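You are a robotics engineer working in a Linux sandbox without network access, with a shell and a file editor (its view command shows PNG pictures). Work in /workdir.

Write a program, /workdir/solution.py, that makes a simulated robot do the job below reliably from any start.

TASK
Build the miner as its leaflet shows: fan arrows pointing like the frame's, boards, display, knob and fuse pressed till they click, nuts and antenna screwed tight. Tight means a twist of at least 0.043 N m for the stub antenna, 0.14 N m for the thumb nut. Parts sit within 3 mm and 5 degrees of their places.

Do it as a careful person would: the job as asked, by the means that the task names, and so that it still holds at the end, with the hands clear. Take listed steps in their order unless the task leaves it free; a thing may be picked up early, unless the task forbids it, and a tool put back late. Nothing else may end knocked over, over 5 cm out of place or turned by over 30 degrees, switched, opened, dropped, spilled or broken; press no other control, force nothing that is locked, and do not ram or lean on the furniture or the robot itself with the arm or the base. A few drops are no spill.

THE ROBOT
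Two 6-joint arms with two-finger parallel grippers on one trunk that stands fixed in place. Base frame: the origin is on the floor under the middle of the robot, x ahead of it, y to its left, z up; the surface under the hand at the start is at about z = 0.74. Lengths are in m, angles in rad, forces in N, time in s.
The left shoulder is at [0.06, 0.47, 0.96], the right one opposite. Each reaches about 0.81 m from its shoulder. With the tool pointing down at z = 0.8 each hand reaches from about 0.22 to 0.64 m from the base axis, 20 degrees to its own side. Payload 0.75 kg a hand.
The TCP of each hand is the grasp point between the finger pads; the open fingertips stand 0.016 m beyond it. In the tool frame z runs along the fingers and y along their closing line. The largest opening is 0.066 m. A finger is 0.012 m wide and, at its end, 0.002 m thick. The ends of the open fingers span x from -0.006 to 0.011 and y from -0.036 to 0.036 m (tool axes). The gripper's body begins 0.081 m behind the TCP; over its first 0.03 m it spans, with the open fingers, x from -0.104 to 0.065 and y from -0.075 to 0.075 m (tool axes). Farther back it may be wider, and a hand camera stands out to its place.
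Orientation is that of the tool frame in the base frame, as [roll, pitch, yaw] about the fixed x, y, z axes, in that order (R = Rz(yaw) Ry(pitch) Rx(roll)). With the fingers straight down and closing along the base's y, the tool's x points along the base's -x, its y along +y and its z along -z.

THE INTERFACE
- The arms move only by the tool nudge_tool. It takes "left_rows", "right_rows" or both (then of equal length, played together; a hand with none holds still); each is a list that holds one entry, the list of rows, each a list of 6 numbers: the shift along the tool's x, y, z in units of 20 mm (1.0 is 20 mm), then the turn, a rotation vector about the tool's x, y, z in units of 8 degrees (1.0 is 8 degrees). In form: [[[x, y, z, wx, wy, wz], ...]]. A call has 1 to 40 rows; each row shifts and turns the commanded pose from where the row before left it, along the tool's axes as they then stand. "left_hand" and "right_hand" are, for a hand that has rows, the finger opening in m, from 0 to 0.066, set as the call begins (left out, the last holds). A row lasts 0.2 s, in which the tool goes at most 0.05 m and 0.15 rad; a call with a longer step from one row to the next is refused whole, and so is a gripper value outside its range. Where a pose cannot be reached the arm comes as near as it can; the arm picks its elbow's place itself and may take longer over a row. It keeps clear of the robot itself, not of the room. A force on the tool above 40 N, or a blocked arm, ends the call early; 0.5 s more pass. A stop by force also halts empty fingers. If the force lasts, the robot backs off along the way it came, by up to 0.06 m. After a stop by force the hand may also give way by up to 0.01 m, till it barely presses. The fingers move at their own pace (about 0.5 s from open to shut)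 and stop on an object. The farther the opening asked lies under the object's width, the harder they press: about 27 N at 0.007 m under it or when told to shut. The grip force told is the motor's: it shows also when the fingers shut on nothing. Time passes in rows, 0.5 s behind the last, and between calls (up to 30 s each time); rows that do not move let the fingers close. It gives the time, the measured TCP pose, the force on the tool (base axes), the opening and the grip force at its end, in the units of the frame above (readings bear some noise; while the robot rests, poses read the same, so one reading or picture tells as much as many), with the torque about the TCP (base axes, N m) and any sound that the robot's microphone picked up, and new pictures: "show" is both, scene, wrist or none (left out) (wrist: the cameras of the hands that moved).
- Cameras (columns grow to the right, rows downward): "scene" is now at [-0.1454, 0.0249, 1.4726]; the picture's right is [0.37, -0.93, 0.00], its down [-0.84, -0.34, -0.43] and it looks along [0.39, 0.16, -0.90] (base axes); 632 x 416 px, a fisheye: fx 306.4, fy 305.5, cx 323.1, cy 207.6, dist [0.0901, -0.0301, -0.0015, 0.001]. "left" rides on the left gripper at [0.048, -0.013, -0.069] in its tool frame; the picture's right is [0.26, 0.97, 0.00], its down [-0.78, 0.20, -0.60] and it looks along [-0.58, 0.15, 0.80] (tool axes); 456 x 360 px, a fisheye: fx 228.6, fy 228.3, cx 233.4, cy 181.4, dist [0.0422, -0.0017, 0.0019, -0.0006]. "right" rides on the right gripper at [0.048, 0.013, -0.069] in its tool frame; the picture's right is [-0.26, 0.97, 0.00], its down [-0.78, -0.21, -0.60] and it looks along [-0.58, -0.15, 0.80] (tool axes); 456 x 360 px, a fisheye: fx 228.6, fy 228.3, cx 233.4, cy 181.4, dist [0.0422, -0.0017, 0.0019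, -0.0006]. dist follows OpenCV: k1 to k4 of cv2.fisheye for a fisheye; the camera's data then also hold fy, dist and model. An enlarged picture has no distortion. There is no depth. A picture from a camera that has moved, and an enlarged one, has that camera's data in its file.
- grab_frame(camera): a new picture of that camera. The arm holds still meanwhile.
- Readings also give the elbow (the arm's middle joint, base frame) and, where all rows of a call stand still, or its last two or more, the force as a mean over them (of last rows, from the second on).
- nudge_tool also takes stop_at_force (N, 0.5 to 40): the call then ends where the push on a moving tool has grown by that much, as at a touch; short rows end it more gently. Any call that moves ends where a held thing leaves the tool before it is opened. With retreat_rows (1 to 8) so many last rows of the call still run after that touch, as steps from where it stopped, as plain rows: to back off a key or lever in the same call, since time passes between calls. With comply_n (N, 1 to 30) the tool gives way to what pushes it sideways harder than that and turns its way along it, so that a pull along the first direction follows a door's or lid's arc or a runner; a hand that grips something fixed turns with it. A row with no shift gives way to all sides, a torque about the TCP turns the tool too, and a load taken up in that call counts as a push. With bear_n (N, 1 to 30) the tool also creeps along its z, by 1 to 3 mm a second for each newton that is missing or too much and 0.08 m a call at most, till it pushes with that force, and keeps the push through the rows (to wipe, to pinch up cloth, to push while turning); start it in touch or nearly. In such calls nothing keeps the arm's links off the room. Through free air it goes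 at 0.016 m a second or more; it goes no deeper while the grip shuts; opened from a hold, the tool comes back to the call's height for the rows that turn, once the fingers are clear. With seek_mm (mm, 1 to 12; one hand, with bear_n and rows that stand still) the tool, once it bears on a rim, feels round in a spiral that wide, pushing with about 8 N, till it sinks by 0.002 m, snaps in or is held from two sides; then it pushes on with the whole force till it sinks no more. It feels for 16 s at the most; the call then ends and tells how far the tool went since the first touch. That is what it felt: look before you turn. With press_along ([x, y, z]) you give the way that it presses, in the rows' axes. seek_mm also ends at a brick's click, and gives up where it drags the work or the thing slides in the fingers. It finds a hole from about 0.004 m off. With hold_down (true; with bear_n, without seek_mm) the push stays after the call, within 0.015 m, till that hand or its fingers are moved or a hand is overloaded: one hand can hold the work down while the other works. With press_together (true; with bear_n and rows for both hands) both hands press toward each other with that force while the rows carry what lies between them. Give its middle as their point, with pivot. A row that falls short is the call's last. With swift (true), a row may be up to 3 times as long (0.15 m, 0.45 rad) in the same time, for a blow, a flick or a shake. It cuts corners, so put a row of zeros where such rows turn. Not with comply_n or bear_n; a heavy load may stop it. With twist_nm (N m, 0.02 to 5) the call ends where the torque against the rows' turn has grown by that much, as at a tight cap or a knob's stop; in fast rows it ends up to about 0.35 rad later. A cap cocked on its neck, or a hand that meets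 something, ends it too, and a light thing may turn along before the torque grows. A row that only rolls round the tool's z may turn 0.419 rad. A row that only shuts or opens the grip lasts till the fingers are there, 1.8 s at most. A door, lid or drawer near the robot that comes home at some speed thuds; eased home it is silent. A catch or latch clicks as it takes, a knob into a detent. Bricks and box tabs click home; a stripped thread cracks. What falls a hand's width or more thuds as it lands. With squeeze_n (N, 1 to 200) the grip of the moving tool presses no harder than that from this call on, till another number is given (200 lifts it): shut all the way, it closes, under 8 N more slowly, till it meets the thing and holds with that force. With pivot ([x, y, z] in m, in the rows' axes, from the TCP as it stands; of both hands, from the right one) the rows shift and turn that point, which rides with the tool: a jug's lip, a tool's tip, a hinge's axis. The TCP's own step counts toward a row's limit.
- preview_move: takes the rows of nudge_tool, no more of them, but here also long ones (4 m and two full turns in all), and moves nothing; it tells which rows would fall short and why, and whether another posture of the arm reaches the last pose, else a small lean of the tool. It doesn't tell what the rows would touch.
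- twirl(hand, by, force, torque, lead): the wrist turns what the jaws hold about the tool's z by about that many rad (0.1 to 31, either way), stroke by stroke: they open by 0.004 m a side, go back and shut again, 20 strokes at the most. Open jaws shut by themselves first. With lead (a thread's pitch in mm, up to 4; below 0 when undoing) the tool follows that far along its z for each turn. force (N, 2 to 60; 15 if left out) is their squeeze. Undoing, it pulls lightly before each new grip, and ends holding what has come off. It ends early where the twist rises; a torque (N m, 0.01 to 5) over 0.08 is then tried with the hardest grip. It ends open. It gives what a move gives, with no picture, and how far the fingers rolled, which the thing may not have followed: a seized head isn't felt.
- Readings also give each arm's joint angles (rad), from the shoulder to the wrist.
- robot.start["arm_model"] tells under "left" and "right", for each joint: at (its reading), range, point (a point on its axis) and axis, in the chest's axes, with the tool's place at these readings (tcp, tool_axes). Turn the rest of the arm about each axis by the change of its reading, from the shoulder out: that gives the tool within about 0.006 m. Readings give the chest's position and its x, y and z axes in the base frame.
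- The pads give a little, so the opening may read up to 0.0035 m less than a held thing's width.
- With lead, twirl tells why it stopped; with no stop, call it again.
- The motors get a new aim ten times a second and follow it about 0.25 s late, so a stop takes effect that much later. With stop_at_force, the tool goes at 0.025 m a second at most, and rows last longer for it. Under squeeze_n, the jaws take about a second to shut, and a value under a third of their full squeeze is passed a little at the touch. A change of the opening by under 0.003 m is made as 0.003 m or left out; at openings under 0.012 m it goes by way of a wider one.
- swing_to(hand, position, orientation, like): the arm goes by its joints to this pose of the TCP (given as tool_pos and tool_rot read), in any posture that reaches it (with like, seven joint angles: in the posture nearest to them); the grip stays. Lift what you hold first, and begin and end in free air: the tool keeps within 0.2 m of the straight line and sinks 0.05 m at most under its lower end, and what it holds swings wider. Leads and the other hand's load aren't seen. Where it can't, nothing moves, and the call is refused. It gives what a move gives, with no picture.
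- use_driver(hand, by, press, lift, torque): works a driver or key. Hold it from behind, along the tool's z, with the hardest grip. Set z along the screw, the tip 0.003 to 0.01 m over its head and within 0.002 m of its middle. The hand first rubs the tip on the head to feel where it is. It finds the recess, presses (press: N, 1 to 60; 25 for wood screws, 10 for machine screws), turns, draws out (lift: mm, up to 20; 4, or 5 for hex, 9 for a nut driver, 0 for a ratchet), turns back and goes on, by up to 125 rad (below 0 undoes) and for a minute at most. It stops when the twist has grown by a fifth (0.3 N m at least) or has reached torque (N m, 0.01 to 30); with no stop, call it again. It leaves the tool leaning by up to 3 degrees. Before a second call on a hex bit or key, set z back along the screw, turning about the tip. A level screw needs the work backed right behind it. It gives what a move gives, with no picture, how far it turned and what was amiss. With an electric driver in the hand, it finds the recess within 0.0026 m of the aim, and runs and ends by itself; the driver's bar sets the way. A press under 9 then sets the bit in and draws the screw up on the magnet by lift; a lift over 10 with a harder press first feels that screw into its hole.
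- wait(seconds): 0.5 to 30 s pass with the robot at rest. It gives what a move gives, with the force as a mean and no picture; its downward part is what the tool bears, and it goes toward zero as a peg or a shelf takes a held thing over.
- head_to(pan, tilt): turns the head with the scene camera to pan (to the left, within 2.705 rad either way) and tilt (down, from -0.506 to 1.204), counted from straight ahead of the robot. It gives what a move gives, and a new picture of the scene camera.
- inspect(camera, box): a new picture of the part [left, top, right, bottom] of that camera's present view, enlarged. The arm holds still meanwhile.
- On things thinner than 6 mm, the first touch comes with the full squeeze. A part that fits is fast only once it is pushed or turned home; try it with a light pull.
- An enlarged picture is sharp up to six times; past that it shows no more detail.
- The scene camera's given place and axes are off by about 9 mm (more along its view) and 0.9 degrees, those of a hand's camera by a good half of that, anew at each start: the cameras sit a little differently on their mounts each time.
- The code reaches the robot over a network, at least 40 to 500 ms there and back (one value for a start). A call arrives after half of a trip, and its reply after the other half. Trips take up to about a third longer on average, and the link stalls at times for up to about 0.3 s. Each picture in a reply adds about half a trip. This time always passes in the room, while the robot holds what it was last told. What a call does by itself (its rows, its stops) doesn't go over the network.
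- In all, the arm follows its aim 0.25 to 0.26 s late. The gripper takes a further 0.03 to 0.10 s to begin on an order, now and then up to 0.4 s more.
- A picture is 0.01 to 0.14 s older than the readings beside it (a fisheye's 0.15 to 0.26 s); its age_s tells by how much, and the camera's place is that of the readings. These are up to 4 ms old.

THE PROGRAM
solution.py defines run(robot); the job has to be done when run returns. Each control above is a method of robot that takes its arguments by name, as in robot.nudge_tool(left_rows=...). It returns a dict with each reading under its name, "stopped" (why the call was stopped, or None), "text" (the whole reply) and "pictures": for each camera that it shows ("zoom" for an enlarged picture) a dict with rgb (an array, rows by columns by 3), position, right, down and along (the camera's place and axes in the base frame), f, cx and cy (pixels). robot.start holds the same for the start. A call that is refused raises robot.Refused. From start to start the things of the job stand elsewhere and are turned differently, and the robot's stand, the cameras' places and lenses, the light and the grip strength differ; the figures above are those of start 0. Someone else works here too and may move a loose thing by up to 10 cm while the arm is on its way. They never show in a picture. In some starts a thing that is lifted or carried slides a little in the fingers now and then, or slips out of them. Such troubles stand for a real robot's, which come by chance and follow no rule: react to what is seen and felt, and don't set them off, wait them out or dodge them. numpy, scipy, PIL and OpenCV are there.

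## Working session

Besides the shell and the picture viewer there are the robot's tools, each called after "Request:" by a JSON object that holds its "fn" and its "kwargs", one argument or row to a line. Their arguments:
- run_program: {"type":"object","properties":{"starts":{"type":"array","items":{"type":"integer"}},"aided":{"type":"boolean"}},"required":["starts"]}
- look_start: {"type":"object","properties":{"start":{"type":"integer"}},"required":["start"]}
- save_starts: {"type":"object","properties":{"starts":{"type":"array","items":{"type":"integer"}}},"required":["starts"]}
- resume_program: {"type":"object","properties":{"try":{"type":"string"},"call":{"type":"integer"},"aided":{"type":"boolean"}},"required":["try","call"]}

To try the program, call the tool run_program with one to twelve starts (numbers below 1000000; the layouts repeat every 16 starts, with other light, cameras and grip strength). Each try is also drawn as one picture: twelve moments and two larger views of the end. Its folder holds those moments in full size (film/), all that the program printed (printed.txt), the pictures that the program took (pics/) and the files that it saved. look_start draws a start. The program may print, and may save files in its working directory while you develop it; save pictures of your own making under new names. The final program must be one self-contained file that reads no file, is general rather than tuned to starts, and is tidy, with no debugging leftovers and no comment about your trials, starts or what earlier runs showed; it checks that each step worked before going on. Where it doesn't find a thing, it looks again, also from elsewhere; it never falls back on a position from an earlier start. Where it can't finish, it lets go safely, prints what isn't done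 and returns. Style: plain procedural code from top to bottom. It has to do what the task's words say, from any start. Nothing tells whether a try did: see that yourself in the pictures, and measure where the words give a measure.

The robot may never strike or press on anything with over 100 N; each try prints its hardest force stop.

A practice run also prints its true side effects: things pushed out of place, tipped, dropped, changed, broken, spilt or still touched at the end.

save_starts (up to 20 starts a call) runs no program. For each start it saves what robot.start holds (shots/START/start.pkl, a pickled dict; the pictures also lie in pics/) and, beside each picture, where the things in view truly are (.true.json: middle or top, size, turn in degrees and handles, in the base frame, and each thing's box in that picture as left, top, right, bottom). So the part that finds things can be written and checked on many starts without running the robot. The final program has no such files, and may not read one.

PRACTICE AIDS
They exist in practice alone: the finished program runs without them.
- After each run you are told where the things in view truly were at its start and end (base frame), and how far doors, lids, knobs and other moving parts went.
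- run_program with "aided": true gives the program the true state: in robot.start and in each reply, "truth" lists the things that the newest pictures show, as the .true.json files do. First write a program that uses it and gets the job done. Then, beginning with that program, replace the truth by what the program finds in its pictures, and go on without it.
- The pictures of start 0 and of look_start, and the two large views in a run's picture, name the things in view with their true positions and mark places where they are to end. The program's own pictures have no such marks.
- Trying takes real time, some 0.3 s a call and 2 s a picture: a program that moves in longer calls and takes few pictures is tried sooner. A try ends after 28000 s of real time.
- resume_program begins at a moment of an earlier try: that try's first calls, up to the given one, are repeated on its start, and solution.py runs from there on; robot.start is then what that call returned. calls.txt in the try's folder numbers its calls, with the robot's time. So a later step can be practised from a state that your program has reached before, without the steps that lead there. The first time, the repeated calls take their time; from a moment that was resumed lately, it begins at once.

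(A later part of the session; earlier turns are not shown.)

```bash
cd /workdir; cat src/80_job.py src/75_handle.py
```

```text
# ---------------------------------------------------------------- the job

COVERS = ("deck", "control board")


def carry_out(job, plan):
    if not np.isfinite(plan.cost):
        raise Trouble("no hand can take the part where it has to go")
    log('PLAN', plan.thing.name, plan.arm.name, 'grasp', plan.grasp, 'cost', round(plan.cost, 1), plan.thing.T[:2, 3], None if plan.spot is None else plan.spot[:2, 3])  #D
    job.surveyed, job.plan = False, plan
    pick(job, plan)
    if plan.spot is None:
        fit_part(job, plan)
    else:
        set_down(job, plan.arm, plan.spot)


def aside_plan(job, thing, reserved=()):
    """The easiest way to put a thing where it is handy and in nobody's way."""
    return ferry_plan(job, thing, resting_spots(thing.kind), onward_costs(job, thing, (0, 0)), reserved)


def lying_on(job, thing):
    above = apply(thing.T, thing.kind.dots) + np.arange(2, 30, 3)[:, None, None] * MM * UP
    return [t for name in COVERS for t in loose(job, name)
            if t is not thing and thing.name != "deck" and distances(above, [(t.model, t.T)]).min() < 1 * MM]


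def hindrances(job, name):
    """The loose parts that may hide or hem in the parts of this sort, the likeliest first."""
    if not loose(job, name):
        return [t for cover_name in COVERS for t in loose(job, cover_name) if on_table(t.kind, t.T) is t.T]
    dots = np.vstack([apply(t.T, t.kind.dots) for t in loose(job, name)])
    movable = [t for t in job.things if t.state == "loose" and t.name != name and t.kind and t.kind.rests]
    gaps = [distances(dots, [(t.model, t.T)]).min() for t in movable]
    return [t for part in loose(job, name) for t in lying_on(job, part)] + [movable[i] for i in np.argsort(gaps) if gaps[i] < 45 * MM]


def next_plan(job, name):
    """The next move toward fitting a part of this sort. Things are set down only on a table that has just been surveyed."""
    if not loose(job, name) and job.surveyed:
        look_around(job, name)
    free = [t for t in loose(job, name) if not lying_on(job, t)]
    plan = best_plan(job, free) if free else Record(cost=np.inf)
    if not job.surveyed and (np.isinf(plan.cost) or plan.spot is not None):
        survey(job)
        return next_plan(job, name)
    for thing in hindrances(job, name):
        if np.isinf(plan.cost):
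            plan = aside_plan(job, thing, [(t.model, t.T) for t in [thing]])
    if np.isinf(plan.cost):
        raise Trouble(("no hand can take the %s to its place" if loose(job, name) else "a %s is not to be found") % name)
    return plan


def bring_frame(job):
    """Moves the frame to where both hands reach it, first clearing that place. Tells whether it had to be moved."""
    place, done = work_place(job), []
    for thing in [t for part in place.first for t in lying_on(job, part) + [part]]:
        if not any(thing is t for t in done):
            carry_out(job, aside_plan(job, thing, [(MINER, place.T)]))
            done.append(thing)
    if place.new:
        carry_out(job, ferry_plan(job, job.frame, place.T[None], lambda spots, scene: np.zeros(1)))
    return place.new


def learn_errors(job, views):
    """Takes the frame, where it now stands, as a landmark for calibrating arms and cameras."""
    job.mark = add_landmark(job, job.frame.T)
    sight_frame(job, job.head, 12)
    for arm in job.arms:
        learn_arm(job, arm, views)


def get_ready(job):
    survey(job)
    look_around(job, "frame")
    if lacking(job, "frame"):
        raise Trouble("the frame is not to be found")
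    job.frame = loose(job, "frame")[0]
    for arm in job.arms:
        sight_fingers(job, arm)
    calibrate(job)
    learn_errors(job, 9)
    job.things = [job.frame]
    survey(job)
    for name in RACKED:
        look_around(job, name)
    unpack_racks(job)
    stage(job, 'ready')  #D


def set_up_frame(job):
    if bring_frame(job):
        park(job)
        learn_errors(job, 4)
    job.frame.state = "fitted"
    stage(job, 'frame')  #D


def assemble(job):
    for k in list(KINDS.values())[1:]:
        while free_seats(job, k):
            carry_out(job, next_plan(job, k.name))
            stage(job, k.name.replace(' ', ''))  #D


def run(robot):
    job = new_job(robot)
    get_ready(job)
    set_up_frame(job)
    assemble(job)
    park(job)
# ---------------------------------------------------------------- picking up and setting down

def look_at(job, arm, thing):
    """Where a loose thing is, by the camera of the hand that is over it."""
    level = 0.7 if not thing.kind.rests or on_table(thing.kind, thing.T) is not thing.T else 2.5
    shot, T = shoot(job, arm.eye, apply(thing.T, thing.model.outline), 9), thing.T
    for slack in (12, 4) if shot else ():
        item = sought(thing.model, T, spread((slack / 2, slack / 2, 1.5), (level, level, slack / 2)), slack)
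        locate(job, arm, [shot], [item], known_things(job, [thing]))
        T = item.T
        if slack < 5 and item.score > 0.42:
            return T
    raise Lost("the %s is not where it was" % thing.kind.name)


def widest_opening(job, arm, T, width, skip, most=20):
    """How wide the fingers may be opened about a thing at the tool pose T."""
    scene = obstacles(job, skip)
    openings = [min(o, 66) for o in np.linspace(width + most, least_opening(width), 4)]
    rooms = [distances(carried(T, hand_dots(arm.side, round(o))[0]), scene).min() for o in openings]
    return next((o for o, room in zip(openings, rooms) if room > min(4 * MM, rooms[-1] - 0.5 * MM)), openings[-1])


def way_out(T):
    """The direction nearest to straight up in which the fingers slide off a thing."""
    return unit(UP - T[2, 1] * T[:3, 1])


def descend(job, arm, T, height, opening):
    """Brings the open fingers down round a thing to the tool pose T, after lining them up `height` over it."""
    way, tips = way_out(T), FINGERTIPS[:3, 3] + np.array([[-10, 0, 0], [10, 0, 0]]) * MM
    line(job, arm, shifted(T, (height + 10) * MM * way), opening=opening)
    arm.bias = np.zeros(6)
    arrive(job, arm, shifted(T, height * MM * way), tips, 1.2)
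    for k in range(3):
        glide(job, arm, posture(arm, moved(T, arm.bias)))
        aside, over = lack(arm, T, tips)
        log('    descend', k, round(over, 1), round(aside, 1))  #D
        if k == 2 or (aside < 1.6 and -1.2 < over < 0.9):
            return
        arm.bias = np.clip(arm.bias + 0.8 * gap(tool(arm), T), -MOST_BIAS, MOST_BIAS)
        nudge(job, arm, height * way)


def pick(job, plan):
    arm, thing, k = plan.arm, plan.thing, plan.thing.kind
    grasp, width, height = k.grasps[plan.grasp], k.widths[plan.grasp], clearance(thing)
    T = thing.T @ plan.start @ grasp
    over = posture(arm, shifted(T, height * MM * way_out(T)))
    make_way(job, arm, [over, posture(arm, T)])
    travel(job, arm, over, calm=True, opening=widest_opening(job, arm, true_tool(arm, over), width, [], 45))
    seen = look_at(job, arm, thing)
    shift, thing.T = gap(thing.T, seen), on_table(k, seen)
    if len(k.turns) > 2:
        seen = pose(seen[:3, 3], thing.T[:3, :3] @ rz(-shift[5]))
    elif not k.rests:
        seen = pose(seen[:3, 3], rz(heading(seen)))
    T = seen @ plan.start @ grasp
    opening = widest_opening(job, arm, shifted(T, (thing.T - seen)[:3, 3]), width, [thing])
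    descend(job, arm, T, height - 15, opening)
    actual = gap(pose(), inv(T) @ tool(arm))
    set_fingers(job, arm, 0)
    log('  gripped', k.name, round(arm.opening, 1), 'of', width, arm.squeeze, mmdeg(actual))  #D
    if not width - 4.5 < arm.opening < width + 1.5:
        let_go(job, arm, opening, height)
        raise Lost("the fingers missed the %s" % k.name)
    arm.held, arm.width, thing.state = thing, width, "held"
    arm.grip = inv(grasp @ moved(pose(), actual * (1, 0, 1, 0, 1, 0)))
    line(job, arm, raised(true_tool(arm, arm.goal), 38), pace=6)


def let_go(job, arm, opening, height):
    arm.held = None
    set_fingers(job, arm, opening, rows=3)
    line(job, arm, shifted(tool(arm), height * MM * way_out(tool(arm))), pace=6)


def in_hand(arm):
    return sought(arm.held.model, tool(arm) @ arm.grip, spread((2, 1, 2), (1, 3, 1), tool(arm)[:3, :3]), 6)


def set_down(job, arm, spot):
    thing = arm.held
    over = posture(arm, raised(spot, 28) @ inv(arm.grip))
    make_way(job, arm, [over, posture(arm, spot @ inv(arm.grip))])
    travel(job, arm, over, pace=1.0, calm=True)
    part = in_hand(arm)
    shots = [shoot(job, eye, apply(part.T, thing.model.outline)) for eye in (arm.eye, job.head)]
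    locate(job, arm, [s for s in shots if s], [part])
    if part.score > 0.4:
        arm.grip = inv(tool(arm)) @ part.T
    T = spot @ inv(arm.grip)
    sunk = max(0, (true_tool(arm, arm.goal) - tool(arm))[2, 3] / MM)
    line(job, arm, raised(T, 6 + sunk), raised(T, sunk - 4), pace=4)
    line(job, arm, raised(T, -3), pace=2)
    thing.T, thing.state = pose((*(tool(arm) @ arm.grip)[:2, 3], spot[2, 3]), spot[:3, :3]), "loose"
    let_go(job, arm, widest_opening(job, arm, T, arm.width, [thing], 14), clearance(thing))


# ---------------------------------------------------------------- fitting a part

def move_assembly(job, T):
    """Takes over a new sighting of the frame for everything that is fitted to it."""
    for thing in job.things:
        if thing.state == "fitted":
            thing.T = pose((*T[:2, 3], TABLE), rz(heading(T))) @ thing.on_frame


def measure(job, work, part, slack):
    """Looks at a part and at its seat with all three cameras. Gives the part's pose on the seat."""
    k, base = work.thing.kind, work.base
    mouth = raised(work.local @ work.seat, min(k.depth, max(0, (part.T - work.local @ work.seat)[2, 3] / MM)))
    points = np.vstack([apply(part.T, k.model.outline), apply(mouth, k.model.outline[::2])])
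    shots = [shoot(job, eye, points, 26) for eye in (other(job, work.arm).eye, job.head, work.arm.eye)]
    target = sought(base.model, work.local, spread((slack / 2, slack / 2, 1.2), (0.4, 0.4, slack / 5)), slack)
    around = [(t.model, work.local @ inv(base.on_frame) @ t.on_frame) for t in job.things
              if t.state == "fitted" and t is not base and t is not work.thing]
    for _ in range(2):
        locate(job, work.arm, [s for s in shots if s], [part, target], around)
        if max(norm(item.step[:3]) / MM + norm(item.step[3:]) / DEG for item in (part, target)) < 2.5:
            break
        part.slack = target.slack = 3
    if target.score < 0.4:
        raise Lost("the %s is not where it was" % base.kind.name)
    move_assembly(job, target.T @ inv(base.on_frame))
    work.local = target.T
    return inv(work.local @ work.seat) @ part.T


def measure_held(job, work, slack):
    arm = work.arm
    part = in_hand(arm)
    placed_at = measure(job, work, part, slack)
    if part.score < 0.33:
        raise Trouble("the %s is not seen in the hand" % work.thing.kind.name)
    log('  grip change', mmdeg(gap(pose(), inv(tool(arm) @ arm.grip) @ part.T)), 'on seat', mmdeg(gap(pose(), placed_at)))  #D
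    if len(work.thing.kind.turns) > 2:
        upright = (tool(arm) @ arm.grip)[:3, :3]
        turned = log_rot(upright.T @ part.T[:3, :3])
        part.T = pose(part.T[:3, 3], upright @ exp_rot(turned * (1, 1, 0) * (norm(turned[:2]) > 3 * DEG)))
    arm.grip = inv(tool(arm)) @ part.T
    return placed_at


def over_seat(work, mm):
    """The tool pose that holds the part so high over its seat."""
    return raised(work.local @ work.seat, mm) @ inv(work.arm.grip)


def pin_errors(k, placed_at):
    """How far the worst pin is beside its place, and how high the highest is over it, in millimetres."""
    error = (apply(placed_at, k.pins) - k.pins) / MM
    return norm(error[:, :2]).max(), error[:, 2].max()


def enter(job, work):
    """Lines the held part up over its seat and dips it in, gently and as often as it takes."""
    arm, k = work.arm, work.thing.kind
    gripping = k.push and k.depth < 20
    arm.bias, dip = np.zeros(6), 1.5 if gripping else 4.5 if k.depth > 20 else 3
    for attempt in range(9):
        T = over_seat(work, k.depth + 2.5)
        arrive(job, arm, T, apply(arm.grip, k.pins), 0.5)
        nudge(job, arm, ((T - tool(arm))[2, 3] / MM - 2.5 - dip) * UP)
        if gripping:
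            bear(job, arm, arm.q, -9 * UP, rest=2)
        log('  poke', attempt, pin_errors(k, inv(work.local @ work.seat) @ tool(arm) @ arm.grip), arm.force)  #D
        aside, height = pin_errors(k, measure_held(job, work, 3))
        log('  poked', aside, height - k.depth)  #D
        if aside < min(1.8, 0.2 + 0.8 * (k.depth - height)) and height < k.depth - 0.8:
            return
        nudge(job, arm, 8 * UP)
    raise Trouble("the %s does not go in" % k.name)


def lower(job, work, height):
    """Slides the held part down in its guides. Gives how much it lacks of being `height` over its seat."""
    arm = work.arm
    while True:
        left = (tool(arm) - over_seat(work, height))[2, 3] / MM
        step = min(left, 22)
        if left < 0.6:
            return left
        glide(job, arm, posture(arm, moved(over_seat(work, height + left - step - 0.5), arm.bias)))
        rest = (tool(arm) - over_seat(work, height))[2, 3] / MM
        log('  lower', round(left, 1), '->', round(rest, 1), mmdeg(gap(over_seat(work, height), tool(arm))), arm.force)  #D
        if step == left or rest > left - step + 5:
            return rest


def press(job, arm, most):
    """Pushes down, harder and harder, till it clicks."""
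    q, clicked = arm.q.copy(), False
    for force in np.arange(10, most + 1, 6):
        start = tool(arm)[2, 3]
        reply = bear(job, arm, posture(arm, raised(true_tool(arm, q), (start - true_tool(arm, q)[2, 3]) / MM)), -force * UP, rest=2)
        clicked = "snap" in reply["text"] or "click" in reply["text"]
        log('  press', force, mmdeg(gap(true_tool(arm, q), tool(arm))), arm.force, clicked)  #D
        if clicked or reply["stopped"]:
            break
    if arm.sure:
        arm.goal, arm.lead = posture(arm, raised(true_tool(arm, q), (tool(arm) - true_tool(arm, q))[2, 3] / MM)), np.zeros(6)
        bear(job, arm, arm.goal, 0 * UP)
    return clicked


def rolled(arm, q, angle):
    """The posture q with the wrist at `angle`, counted in the direction that tightens a thread."""
    return np.r_[q[:5], -arm.side * angle]


def hold_down(job, arm, work, busy):
    """Sets a hand's shut fingers on the deck, far from the seat, so that the miner cannot slide or turn."""
    spots = apply(work.local, np.array([[57, 10, 2], [-57, -10, 2]]) * MM)
    spot = spots[norm(spots - (work.local @ work.seat)[:3, 3]).argmax()]
    yaw, lean = (a.ravel() * DEG for a in np.meshgrid(np.arange(0, 360, 15), np.arange(-45, 46, 15)))
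    T = pose(spot + 5 * MM * np.abs(np.sin(lean))[:, None] * UP, pointing_down(yaw, lean)) @ inv(FINGERTIPS)
    cost = np.maximum(strain(arm, T), strain(arm, raised(T, 30)))
    T, cost = T[np.isfinite(cost)], cost[np.isfinite(cost)]
    room = arm_room(job, arm, posture(arm, raised(T, 10)), 0, busy) if len(T) else cost
    if not (room > 4 * MM).any():
        return False
    T = T[(cost + np.where(room > 4 * MM, (np.maximum(9 * MM - room, 0) / (3 * MM)) ** 2, np.inf)).argmin()]
    log('  hold down', T[:3, 2], room.max() / MM)  #D
    set_fingers(job, arm, 0, rows=2)
    travel(job, arm, posture(arm, raised(T, 30)))
    glide(job, arm, posture(arm, raised(T, 6)))
    glide(job, arm, posture(arm, raised(T, -2)))
    bear(job, arm, arm.q, -9 * UP)
    return True


def on_thread(work, place):
    """The pose of the part that is being screwed down, on the upright axis through `place`."""
    k = work.thing.kind
    return raised(pose((*place[:2, 3], (work.local @ work.seat)[2, 3])), max(k.run - work.turned, 0) * k.pitch / (2 * np.pi))


def round_thread(work, place, angle):
    """The tool pose that holds that part with the wrist at `angle`."""
    yaw = heading(true_tool(work.arm, rolled(work.arm, work.arm.q, angle)))
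    return on_thread(work, place) @ at(R=rz(yaw)) @ work.thing.kind.grasps[0]


def grip_again(job, work, angle):
    """Lets go of a part that is on its thread, turns the wrist back to `angle` and takes it in the middle of the pads."""
    arm, k = work.arm, work.thing.kind
    part = sought(k.model, on_thread(work, tool(arm) @ arm.grip), spread((3, 3, 0.7), 0.3), 8)
    set_fingers(job, arm, arm.width + 16, rows=2)
    locate(job, arm, [shoot(job, arm.eye, apply(part.T, k.model.outline), 14)], [part])
    if part.score < 0.35:
        raise Lost("the %s is not on its thread" % k.name)
    T = round_thread(work, part.T, angle)
    log('    nut off home', (part.T - work.local @ work.seat)[:3, 3] / MM)  #D
    glide(job, arm, posture(arm, moved(T, arm.bias)))
    aside, over = lack(arm, T, FINGERTIPS[None, :3, 3])
    if aside > 1.5 or not -1.5 < over < 2:
        arrive(job, arm, T, FINGERTIPS[None, :3, 3], 1.2)
    set_fingers(job, arm, 0, rows=3)
    arm.grip = inv(k.grasps[0])
    if arm.opening < arm.width - 3:
        raise Lost("the fingers missed the %s" % k.name)


def stroke(job, work):
    """Turns the gripped part on, in short steps once it may get snug. Tells whether it resisted or made the fingers slip."""
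    arm, k = work.arm, work.thing.kind
    twists, needed = [], int(0.2 / k.twist)
    while (angle := -arm.side * arm.goal[5]) < STROKE - 0.1:
        step = min(STROKE - angle, max(k.run - 4 - work.turned, 0.45))
        work.turned += step
        glide(job, arm, posture(arm, moved(raised(round_thread(work, work.local @ work.seat, angle + step), -1), arm.bias)))
        log('    turned', round(work.turned, 1), arm.twist, arm.opening, arm.force)  #D
        (work.idle if work.turned < k.run - 3.9 else twists).append(arm.twist)
        if len(twists) >= needed and np.mean(twists[-needed:]) > min(np.median(work.idle), 0.08) + 1.2 * k.twist:
            return True
        if arm.opening < arm.width - 2.4:
            return work.turned > k.run - 8
    return False


def screw(job, work):
    """Turns a part down its thread till it has resisted a good deal more than its twist in two grips running."""
    arm, k, helper = work.arm, work.thing.kind, other(job, work.arm)
    sweep = [rolled(arm, arm.q, angle) for angle in np.linspace(-STROKE, STROKE, 9)]
    make_way(job, arm, sweep)
    work.turned, work.idle, firm = 0.0, [0.04], 0
    stroke(job, work)
    hold_down(job, helper, work, sweep)
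    arm.held = None
    stage(job, 'held', work)  #D
    while firm < 2 and work.turned < k.run + 22:
        grip_again(job, work, max(-arm.side * arm.q[5] - 2.2, -STROKE) if firm else -STROKE)
        firm = firm + 1 if stroke(job, work) else 0
    set_fingers(job, arm, arm.width + 16, rows=2)
    nudge(job, helper, 30 * UP)
    if firm < 2:
        raise Trouble("the %s does not get tight" % k.name)


def fit_part(job, plan):
    arm, thing, k = plan.arm, plan.thing, plan.thing.kind
    base = fitted(job, k.base)[0]
    work = Record(arm=arm, thing=thing, base=base, local=base.T, seat=k.seats[plan.place] @ plan.turned)
    busy = [posture(arm, over_seat(work, mm)) for mm in (k.depth + 12, 0, k.depth / 2, k.depth + 40)]
    make_way(job, arm, busy)
    travel(job, arm, posture(arm, over_seat(work, k.depth + 30)), pace=1.0, rest=0)
    line(job, arm, over_seat(work, k.depth + 12), pace=5, calm=True)
    watch(job, other(job, arm), apply(raised(work.local @ work.seat, k.depth + 5), k.pins), busy)
    stage(job, 'hover', work)  #D
    measure_held(job, work, 6)
    enter(job, work)
    stage(job, 'entered', work)  #D
    finish_part(job, work, plan.place)


def finish_part(job, work, place):
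    arm, thing, k = work.arm, work.thing, work.thing.kind
    if k.twist:
        screw(job, work)
    else:
        lower(job, work, k.drop)
    if k.push:
        press(job, arm, k.push)
    thing.T, thing.on_frame = work.base.T @ work.seat, work.base.on_frame @ work.seat
    thing.state, thing.place = "fitted", place
    let_go(job, arm, widest_opening(job, arm, over_seat(work, k.drop), arm.width, [thing], 12), max(clearance(thing), 40))
    part = sought(k.model, work.local @ work.seat, spread(2, 2), 5)
    placed_at = measure(job, work, part, 10 if k.twist else 4)
    log('  FITTED', k.name, mmdeg(gap(pose(), placed_at)), round(part.score, 2))  #D
```

```bash
cd /workdir; cat src/68_stock.py src/70_start.py src/62_locate.py src/52_kinds.py
```

```text
# ---------------------------------------------------------------- keeping track of what lies where

def new_thing(name, T):
    k = KINDS.get(name)
    return Record(name=name, kind=k, model=(k or LOOKS[name]).model, T=on_table(k, T) if k else T, state="loose",
                  on_frame=pose(), rack=None)


def on_table(k, T):
    """The pose in which a thing seen at T rests on the bare table, or T itself if it lies on something."""
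    for rest in k.rests:
        for turned in k.turns[:2]:
            upright = T @ inv(rest @ turned)
            if tilt(upright) < 3 * DEG and abs(upright[2, 3] - TABLE) < 4 * MM:
                return pose((*upright[:2, 3], TABLE), rz(heading(upright))) @ rest @ turned
    return T


def loose(job, name):
    return [t for t in job.things if t.name == name and t.state == "loose"]


def lacking(job, name):
    """How many things of a sort have not been found."""
    return (LOOKS[name].count if name in LOOKS else len(KINDS[name].seats)) - sum(t.name == name for t in job.things)


def forget(job, thing):
    job.things = [t for t in job.things if t is not thing]


def in_view(job, skip=()):
    return [(STAND, pose())] + hands(job) + known_things(job, skip)


def check_known(job, shot):
    """Follows the loose things that have shifted a little, and forgets those that have gone."""
    for thing in [t for t in job.things if t.state == "loose" and t.name in LOOKS]:
        look, known = LOOKS[thing.name], in_view(job, [thing])
        found = judged(shot, look, slid(shot, look, thing.T, 12, known)[1], known)
        shift = norm(pixels(shot, apply(found.T, look.model.outline)) - pixels(shot, apply(thing.T, look.model.outline))).mean()
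        if found.mark > look.enough and shift * shot.grain > 5 and look.sweep > 1:
            thing.T = new_thing(thing.name, found.T).T
        elif found.mark > look.enough and shift * shot.grain > 5:
            thing.T = pose((*found.T[:2, 3], thing.T[2, 3]), thing.T[:3, :3])
        elif found.mark < 0.6 * look.enough and likeness(shot, look.model, thing.T, known)[1] > 0.6:
            log('  gone', thing.name, found.mark)  #D
            forget(job, thing)


def add_missing(job, shot):
    for look in LOOKS.values():
        if lacking(job, look.name):
            job.things += [new_thing(look.name, T) for T in search(shot, look, in_view(job), lacking(job, look.name))]


def walls(outline):
    """Tall boxes, leaning back as the leaflet does, behind those sides of an outline that face the robot."""
    boxes = []
    for a, b in zip(outline, np.roll(outline, -1, axis=0)):
        length, along = norm(b - a) / MM, unit(b - a)
        if length > 30 and along[1] < -0.6:
            boxes.append((model([box(WHITE, 0, length, 0, 120, 0, 280)]), pose((*a, TABLE), rz(np.arctan2(along[1], along[0])) @ rx(-12 * DEG))))
    return boxes


def map_the_rest(job, shot):
    """Puts boxes round whatever else stands on the mat, and notes the places that the picture does not make clear."""
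    places = np.moveaxis(np.mgrid[0.2:0.84:0.004, -0.66:0.66:0.004, TABLE:TABLE + 0.5][..., 0], 0, -1)
    uv = pixels(shot, places).astype(np.float32)
    mat, hidden = (cv2.remap(mask.astype(np.uint8), uv, None, cv2.INTER_NEAREST) for mask in (shot.shades == 0, cover(shot, in_view(job))))
    table = cv2.fillConvexPoly(np.zeros_like(mat), cv2.convexHull(cv2.findNonZero(cv2.erode(mat, np.ones((5, 5))))), 1)
    strange = cv2.morphologyEx(table & ~mat & ~hidden & 1, cv2.MORPH_OPEN, np.ones((3, 3)))
    job.scenery, job.strange = [], []
    for contour in cv2.findContours(strange, cv2.RETR_EXTERNAL, cv2.CHAIN_APPROX_SIMPLE)[0]:
        points = places[contour[:, 0, 1], contour[:, 0, 0], :2].astype(np.float32)
        if points[:, 0].max() > 0.78:
            job.scenery += walls(cv2.approxPolyDP(cv2.convexHull(points), 0.008, True)[:, 0])
        else:
            (x, y), (length, width), angle = cv2.minAreaRect(points / np.float32(MM))
            job.scenery.append((model([box(WHITE, -length / 2, length / 2, -width / 2, width / 2, 0, 12)]), at(x, y, TABLE / MM, rz(angle * DEG))))
            job.strange.append((x * MM, y * MM, TABLE))
    blind = raised(pose(places[::5, ::5][(table & hidden)[::5, ::5] > 0]), 8)[:, :3, 3]
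    job.blind = blind[(distances(blind, obstacles(job)) > 8 * MM) & (np.abs(blind[:, 0] - 0.5) < 0.25)]


def survey(job):
    """Parks the arms and brings the list of things up to date by the head's camera."""
    park(job)
    shot = sort_colours(panorama(job))
    check_known(job, shot)
    add_missing(job, shot)
    map_the_rest(job, shot)
    job.surveyed = True
    log_survey(job, shot)  #D


def look_around(job, name):
    """Looks with the hands' cameras where the head sees badly, till no thing of this sort is lacking."""
    places = np.array([*np.repeat(np.reshape(job.strange, (-1, 3)), 20, axis=0), *job.blind])
    while len(places) and lacking(job, name):
        near = norm(places[:, None] - places) < 0.1
        near = near[near.sum(1).argmax()]
        points, places = np.unique(places[near], axis=0), places[~near]
        arm = job.arms[int(points[:, 1].mean() < 0)]
        watch(job, arm, points[::len(points) // 8 + 1], [other(job, arm).q], 70, (0.22, 0.27, 0.33))
        shot = shoot(job, arm.eye, points, 70)
        if shot:
            add_missing(job, sort_colours(shot))
            log_survey(job, shot)  #D


def unpack_racks(job):
    """Takes the racks apart into themselves and the parts that stand in them."""
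    for name, (empty, parts) in RACKED.items():
        for rack in loose(job, name):
            rack.T = pose((*rack.T[:2, 3], TABLE), rz(heading(rack.T)))
            rack.model, rack.state = empty, "fixed"
            for part, T in parts:
                job.things.append(new_thing(part, rack.T @ T))
                job.things[-1].rack = rack


def find_group(job, group):
    """Finds things again that stand together, as the miner's or a rack's do, after they have been pushed elsewhere."""
    park(job)
    shot, origin = sort_colours(panorama(job)), group[0].T
    look = looks_of("", model([s for t in group for s in placed(t.model, inv(origin) @ t.T)]), "", 0, 0, (0, 0, 0), 120)
    found = best_pose(shot, look, pixels(shot, origin[:3, 3]), in_view(job, group))
    log('  group', group[0].name, mmdeg(gap(origin, found.T)), found.mark)  #D
    if found.mark < 0.35:
        raise Trouble("the %s is not to be seen" % group[0].name)
    for thing in group:
        thing.T = pose((*found.T[:2, 3], TABLE), rz(heading(found.T))) @ inv(origin) @ thing.T


# ---------------------------------------------------------------- getting ready

def new_job(robot):
    job = Record(robot=robot, things=[], scenery=[], sightings=[], yielding=False, surveyed=False)
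    job.arms = [Record(name=name, side=side, held=None, bias=np.zeros(6))
                for name, side in (("left", 1), ("right", -1))]
    take_readings(job, robot.start)
    for arm in job.arms:
        arm.eye = make_eye(arm.name, robot.start["pictures"][arm.name], arm, robot.start)
    for arm in sorted(job.arms, key=lambda a: -a.side * tool_at(a.side, a.q)[1, 3]):
        lose_aim(arm)
        glide(job, arm, PARKED)
    job.head = make_eye("scene", call(job, "head_to", pan=0.0, tilt=0.9)["pictures"]["scene"])
    job.eyes = [arm.eye for arm in job.arms] + [job.head]
    set_calibration(job, np.zeros(42))
    return job


def sight_fingers(job, arm):
    """Finds how the hand's camera sits by looking at the fingers."""
    for opening in (66, 36):
        set_fingers(job, arm, opening)
        m, T = model(finger_solids(arm.opening)), tool(arm)
        shot = shoot(job, arm.eye, apply(T, np.array([[0, -44, 0], [0, 44, 0]]) * MM))
        tries = [fit(m, moved(T, np.r_[shift * T[:3, 2], 0, 0, 0]), spread(7, 1.2), shot, 16) for shift in (0, -6 * MM, 6 * MM)]
        found = max(tries, key=lambda f: f.score)
        log(arm.name, 'fingers', mmdeg(gap(pose(), inv(T) @ found.T)), [round(f.score, 2) for f in tries]); show('fing', shot, [(m, found.T)])  #D
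        if found.score > 0.3:
            record_sighting(job, shot, found, None)
    set_fingers(job, arm, 66, rows=1)


def sight_frame(job, eye, slack):
    """Takes a picture of the frame and keeps the fit for the calibration."""
    T = landmark(job, job.mark)
    shot = shoot(job, eye, apply(T, FRAME.outline), slack / 2)
    if shot is None:
        return False
    turns = (0, -3 * DEG, 3 * DEG) if slack > 12 else (0,)
    found = max((fit(FRAME, T @ at(R=rz(a)), spread(slack / 2, slack / 8), shot, slack, veils=hands(job)) for a in turns),
                key=lambda f: f.score)
    log(eye.name, 'frame', mmdeg(gap(T, found.T)), round(found.score, 2), found.count); show('frame', shot, [(FRAME, found.T)])  #D
    if found.score > 0.45 and found.count > 200:
        record_sighting(job, shot, found, job.mark)
        return True
    return False


def learn_arm(job, arm, count):
    """Looks at the frame from postures that differ as much as they can, to learn the arm's errors."""
    postures, _ = viewpoints(job, arm, job.frame.T[:3, 3] + 0.04 * UP, (0.22, 0.28, 0.35))
    postures = postures[:: len(postures) // 300 + 1]
    postures = postures[arm_room(job, arm, postures) > 28 * MM]
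    weights = np.array([2, 2, 1.5, 1.5, 1.5, 1])
    chosen = [postures[norm((postures - np.median(postures, axis=0)) * weights).argmin()]]
    while len(chosen) < count:
        chosen.append(postures[np.min([norm((postures - q) * weights) for q in chosen], axis=0).argmax()])
    sightings = 0
    for q in chosen[:1] + sorted(chosen[1:], key=lambda q: q[5]):
        travel(job, arm, q, calm=True)
        if sight_frame(job, arm.eye, (34, 20, 14, 8)[min(sightings, 3)]):
            sightings += 1
            r = calibrate(job)
            log('   misfit', r[-1].round(1), r.max().round(1))  #D
    job.frame.T = landmark(job, job.mark)
    travel(job, arm, PARKED)
    if sightings < count // 2:
        raise Trouble("the %s hand's camera does not find the frame" % arm.name)


# ---------------------------------------------------------------- measuring from several sides

def sought(m, T, cov, slack):
    return Record(model=m, T=T, cov=cov, slack=slack, score=0.0)


def camera_doubt(arm, shot, point):
    """How far a camera may disagree with the arm about things near a point."""
    if shot.eye is not arm.eye:
        return spread(1.5, 0.4)
    A = lever(point - shot.T[:3, 3])
    return A @ spread(0.3, 0.15) @ A.T


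def evidence(item, shot, cov, others, veils):
    """What one shot says about the step from an item's expected pose: (weight matrix, weighted step, the fit)."""
    found = fit(item.model, item.T, cov, shot, item.slack, others, veils)
    ray = found.T[:3, 3] - shot.T[:3, 3]
    coarseness = MM / norm(item.model.high - item.model.low)
    depth = np.r_[0.2 * coarseness * ray, 0, 0, 0]
    soften = np.linalg.inv(np.eye(6) + found.info @ (spread(0.12, 0.6 * coarseness / DEG) + np.outer(depth, depth)))
    belief = np.clip((found.score - 0.2) / 0.3, 0.01, 1) ** 2
    return belief * soften @ found.info, belief * soften @ (found.info + np.linalg.inv(cov)) @ gap(item.T, found.T), found


def locate(job, arm, shots, items, around=()):
    """Corrects the poses of the items, as this arm reckons places, by what the shots show.

    Each camera may be a little off, but by the same for all that it shows; a shot that contradicts the rest fades out."""
    n, point, terms = len(items), items[0].T[:3, 3], []
    doubts = [camera_doubt(arm, shot, point) for shot in shots]
    firm = block_diag(*[np.linalg.inv(cov) for cov in [item.cov for item in items] + doubts])
    for k, shot in enumerate(shots):
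        for j, item in enumerate(items):
            H, A = np.zeros((6, len(firm))), lever(item.T[:3, 3] - point)
            H[:, 6 * j:6 * j + 6], H[:, 6 * (n + k):6 * (n + k) + 6] = np.eye(6), A
            others = [(o.model, o.T) for o in items if o is not item] + list(around)
            info, pull, found = evidence(item, shot, item.cov + A @ doubts[k] @ A.T, others, hands(job))
            terms.append(Record(H=H, info=info, pull=pull, step=gap(item.T, found.T), weight=1.0, found=found, item=item))
    for softness in (400, 60, 20, 12, 12, 12):
        cov = np.linalg.inv(firm + sum(t.weight * t.H.T @ t.info @ t.H for t in terms))
        x = cov @ sum(t.weight * t.H.T @ t.pull for t in terms)
        for t in terms:
            t.weight = 1 / (1 + (t.H @ x - t.step) @ t.info @ (t.H @ x - t.step) / softness)
    for j, item in enumerate(items):
        item.step = x[6 * j:6 * j + 6]
        item.T = moved(item.T, item.step)
        item.score = max([t.found.score for t in terms if t.item is item and t.found.count >= 40 and t.weight > 0.3] + [0.0])
    log_locate(job, shots, items, terms, around)  #D


# ---------------------------------------------------------------- how each part is held and where it belongs

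LEANS = (0, -10, 10, -20, 20, -30, 30, -38, 38, -46, 46)


def grasps(width, x, y, z, closings, leans=LEANS, ahead=0.0, lying=pose(), fine=True):
    """Grasps with the fingertips over (x, y) and their lowest corner at the height z of a part at the pose `lying`.

    Those that are not `fine` serve only to move it on the table."""
    return [(inv(lying) @ at(x, y, z + 5 * abs(np.sin(lean * DEG)), pointing_down(yaw * DEG, lean * DEG))
             @ at(ahead) @ inv(FINGERTIPS), width, fine) for yaw in closings for lean in leans]


def kind(name, m, holds, turns=1, base=None, seats=(), depth=0, pins=((0, 0, 0),), drop=0, rests=(pose(),), push=0, twist=0,
         run=0, pitch=0.8):
    """A sort of part, which looks the same after each of `turns` even turns and lies on the table at the poses `rests`.

    It goes to the `seats` on its `base`, where its `pins` enter `depth` millimetres higher up. There it is let go
    `drop` millimetres short, or it needs a push or a twist."""
    poses, widths, fine = map(np.array, zip(*holds))
    return Record(name=name, model=m, dots=dotted(m, 6), grasps=poses, widths=widths, fine=fine, base=base,
                  seats=np.array(seats), turns=at(R=rz(np.arange(turns) * 2 * np.pi / turns)), depth=depth,
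                  pins=np.array(pins) * MM, drop=drop, rests=rests, push=push, twist=twist, run=run, pitch=pitch)


FUSE_FLAT = at(0, 12.5, 2.5, rx(90 * DEG))
DISPLAY_AT_REST = at(0, 0, -2.1, rx(21.3 * DEG))
KINDS = {k.name: k for k in (
    kind("frame", FRAME, grasps(7.6, 0, 0, 9, (0, 180), LEANS[:5])),
    kind("fan", FAN, grasps(20, 0, 0, 45, (90, -90)), 1, "frame", [at(a * 66.55, 0, 14) for a in BOTH], 70,
         ((0, -30, 0), (0, 30, 0)), drop=1),
    kind("fan guard", GUARD, grasps(2.5, 0, 0, 59, (0,), LEANS[:7]), 2, "frame",
         [at(a * 80.7, 0, 14, rz(90 * DEG)) for a in BOTH], 70, ((-32, 0, 0), (32, 0, 0)), drop=4, rests=()),
    kind("hash board", BOARD, grasps(1.7, -5, 0, 51, (0, 180), LEANS[:5]), 1, "frame", [at(0, y, 10.5) for y in (0, 22, -22)], 36.4,
         ((-51, 0, 7), (51, 0, 7)), rests=(), push=34),
    kind("bus bar", BAR, grasps(12, 0, 0, 1.5, (0,)) + grasps(60, 0, 0, 1.5, (90,), fine=False), 2, "frame", [at(a * 30, 0, 74.8, rz(90 * DEG)) for a in BOTH], 7.7,
         ((-22, 0, 0), (22, 0, 0))),
    kind("side panel", PANEL, grasps(3.2, 0, 0, 63, (0,), LEANS[:9]), 2, "frame", [at(0, a * 39.5, 6.2) for a in BOTH], 77.8,
         ((-60, 0, 0), (60, 0, 0)), drop=2, rests=()),
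    kind("deck", DECK, grasps(7.6, 0, 30, 14, (0, 180)), 1, "frame", [at(0, 0, 84)], 8.4, ((-70, -38, 0), (70, 38, 0))),
    kind("thumb nut", NUT, grasps(19.8, 0, 0, 5.5, (0,), ahead=1.5), 18, "deck", [at(a * 70, a * 38, 2) for a in BOTH], 6.4,
         twist=0.14, run=36),
    kind("control board", CONTROL, grasps(6, -10, 6, 2.6, (0, 180), LEANS[:7])
         + grasps(16.4, -10, 6, 2.6, (90, -90), fine=False) + grasps(6, -10, 6, 2.6, (0, 180), LEANS[7:], fine=False), 1, "deck", [at(-6, -16, 8.4)], 4.1,
         ((-28, 16, 0), (28, -16, 0)), push=30),
    kind("display", DISPLAY, grasps(36, 0, 3, 4.5, (90, -90))
         + grasps(20, 0, -2.8, 1.5, (0, 180), lying=DISPLAY_AT_REST, fine=False), 1, "control board", [at(-10, 0, 3.2)], 5.6,
         ((-6, 6, 0), (6, 6, 0)), rests=(DISPLAY_AT_REST,), push=30),
    kind("knob", KNOB, grasps(15.8, 0, 0, 3, (0,), ahead=1), 18, "control board", [at(20, 2, 8)], 9.1, push=30),
    kind("antenna", ANTENNA, grasps(12.6, 0, 0, 11, (0,), ahead=1.5), 18, "deck", [at(-64, 24, 5)], 5.3, twist=0.043, run=18),
    kind("fuse", FUSE, grasps(5, 0, 0, 9, (0,), LEANS[:5]) + grasps(19.1, 0, 0, 9, (90,), LEANS[:5])
         + grasps(19.1, 0, 1, 0.7, (90, -90), lying=FUSE_FLAT) + grasps(18.7, 0, 3, 0.7, (0, 180), lying=FUSE_FLAT, fine=False),
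         2, "deck", [at(59, -22, 5.5)], 6.5, ((-7, 0, 0), (7, 0, 0)),
         rests=(FUSE_FLAT,), push=30))}
```

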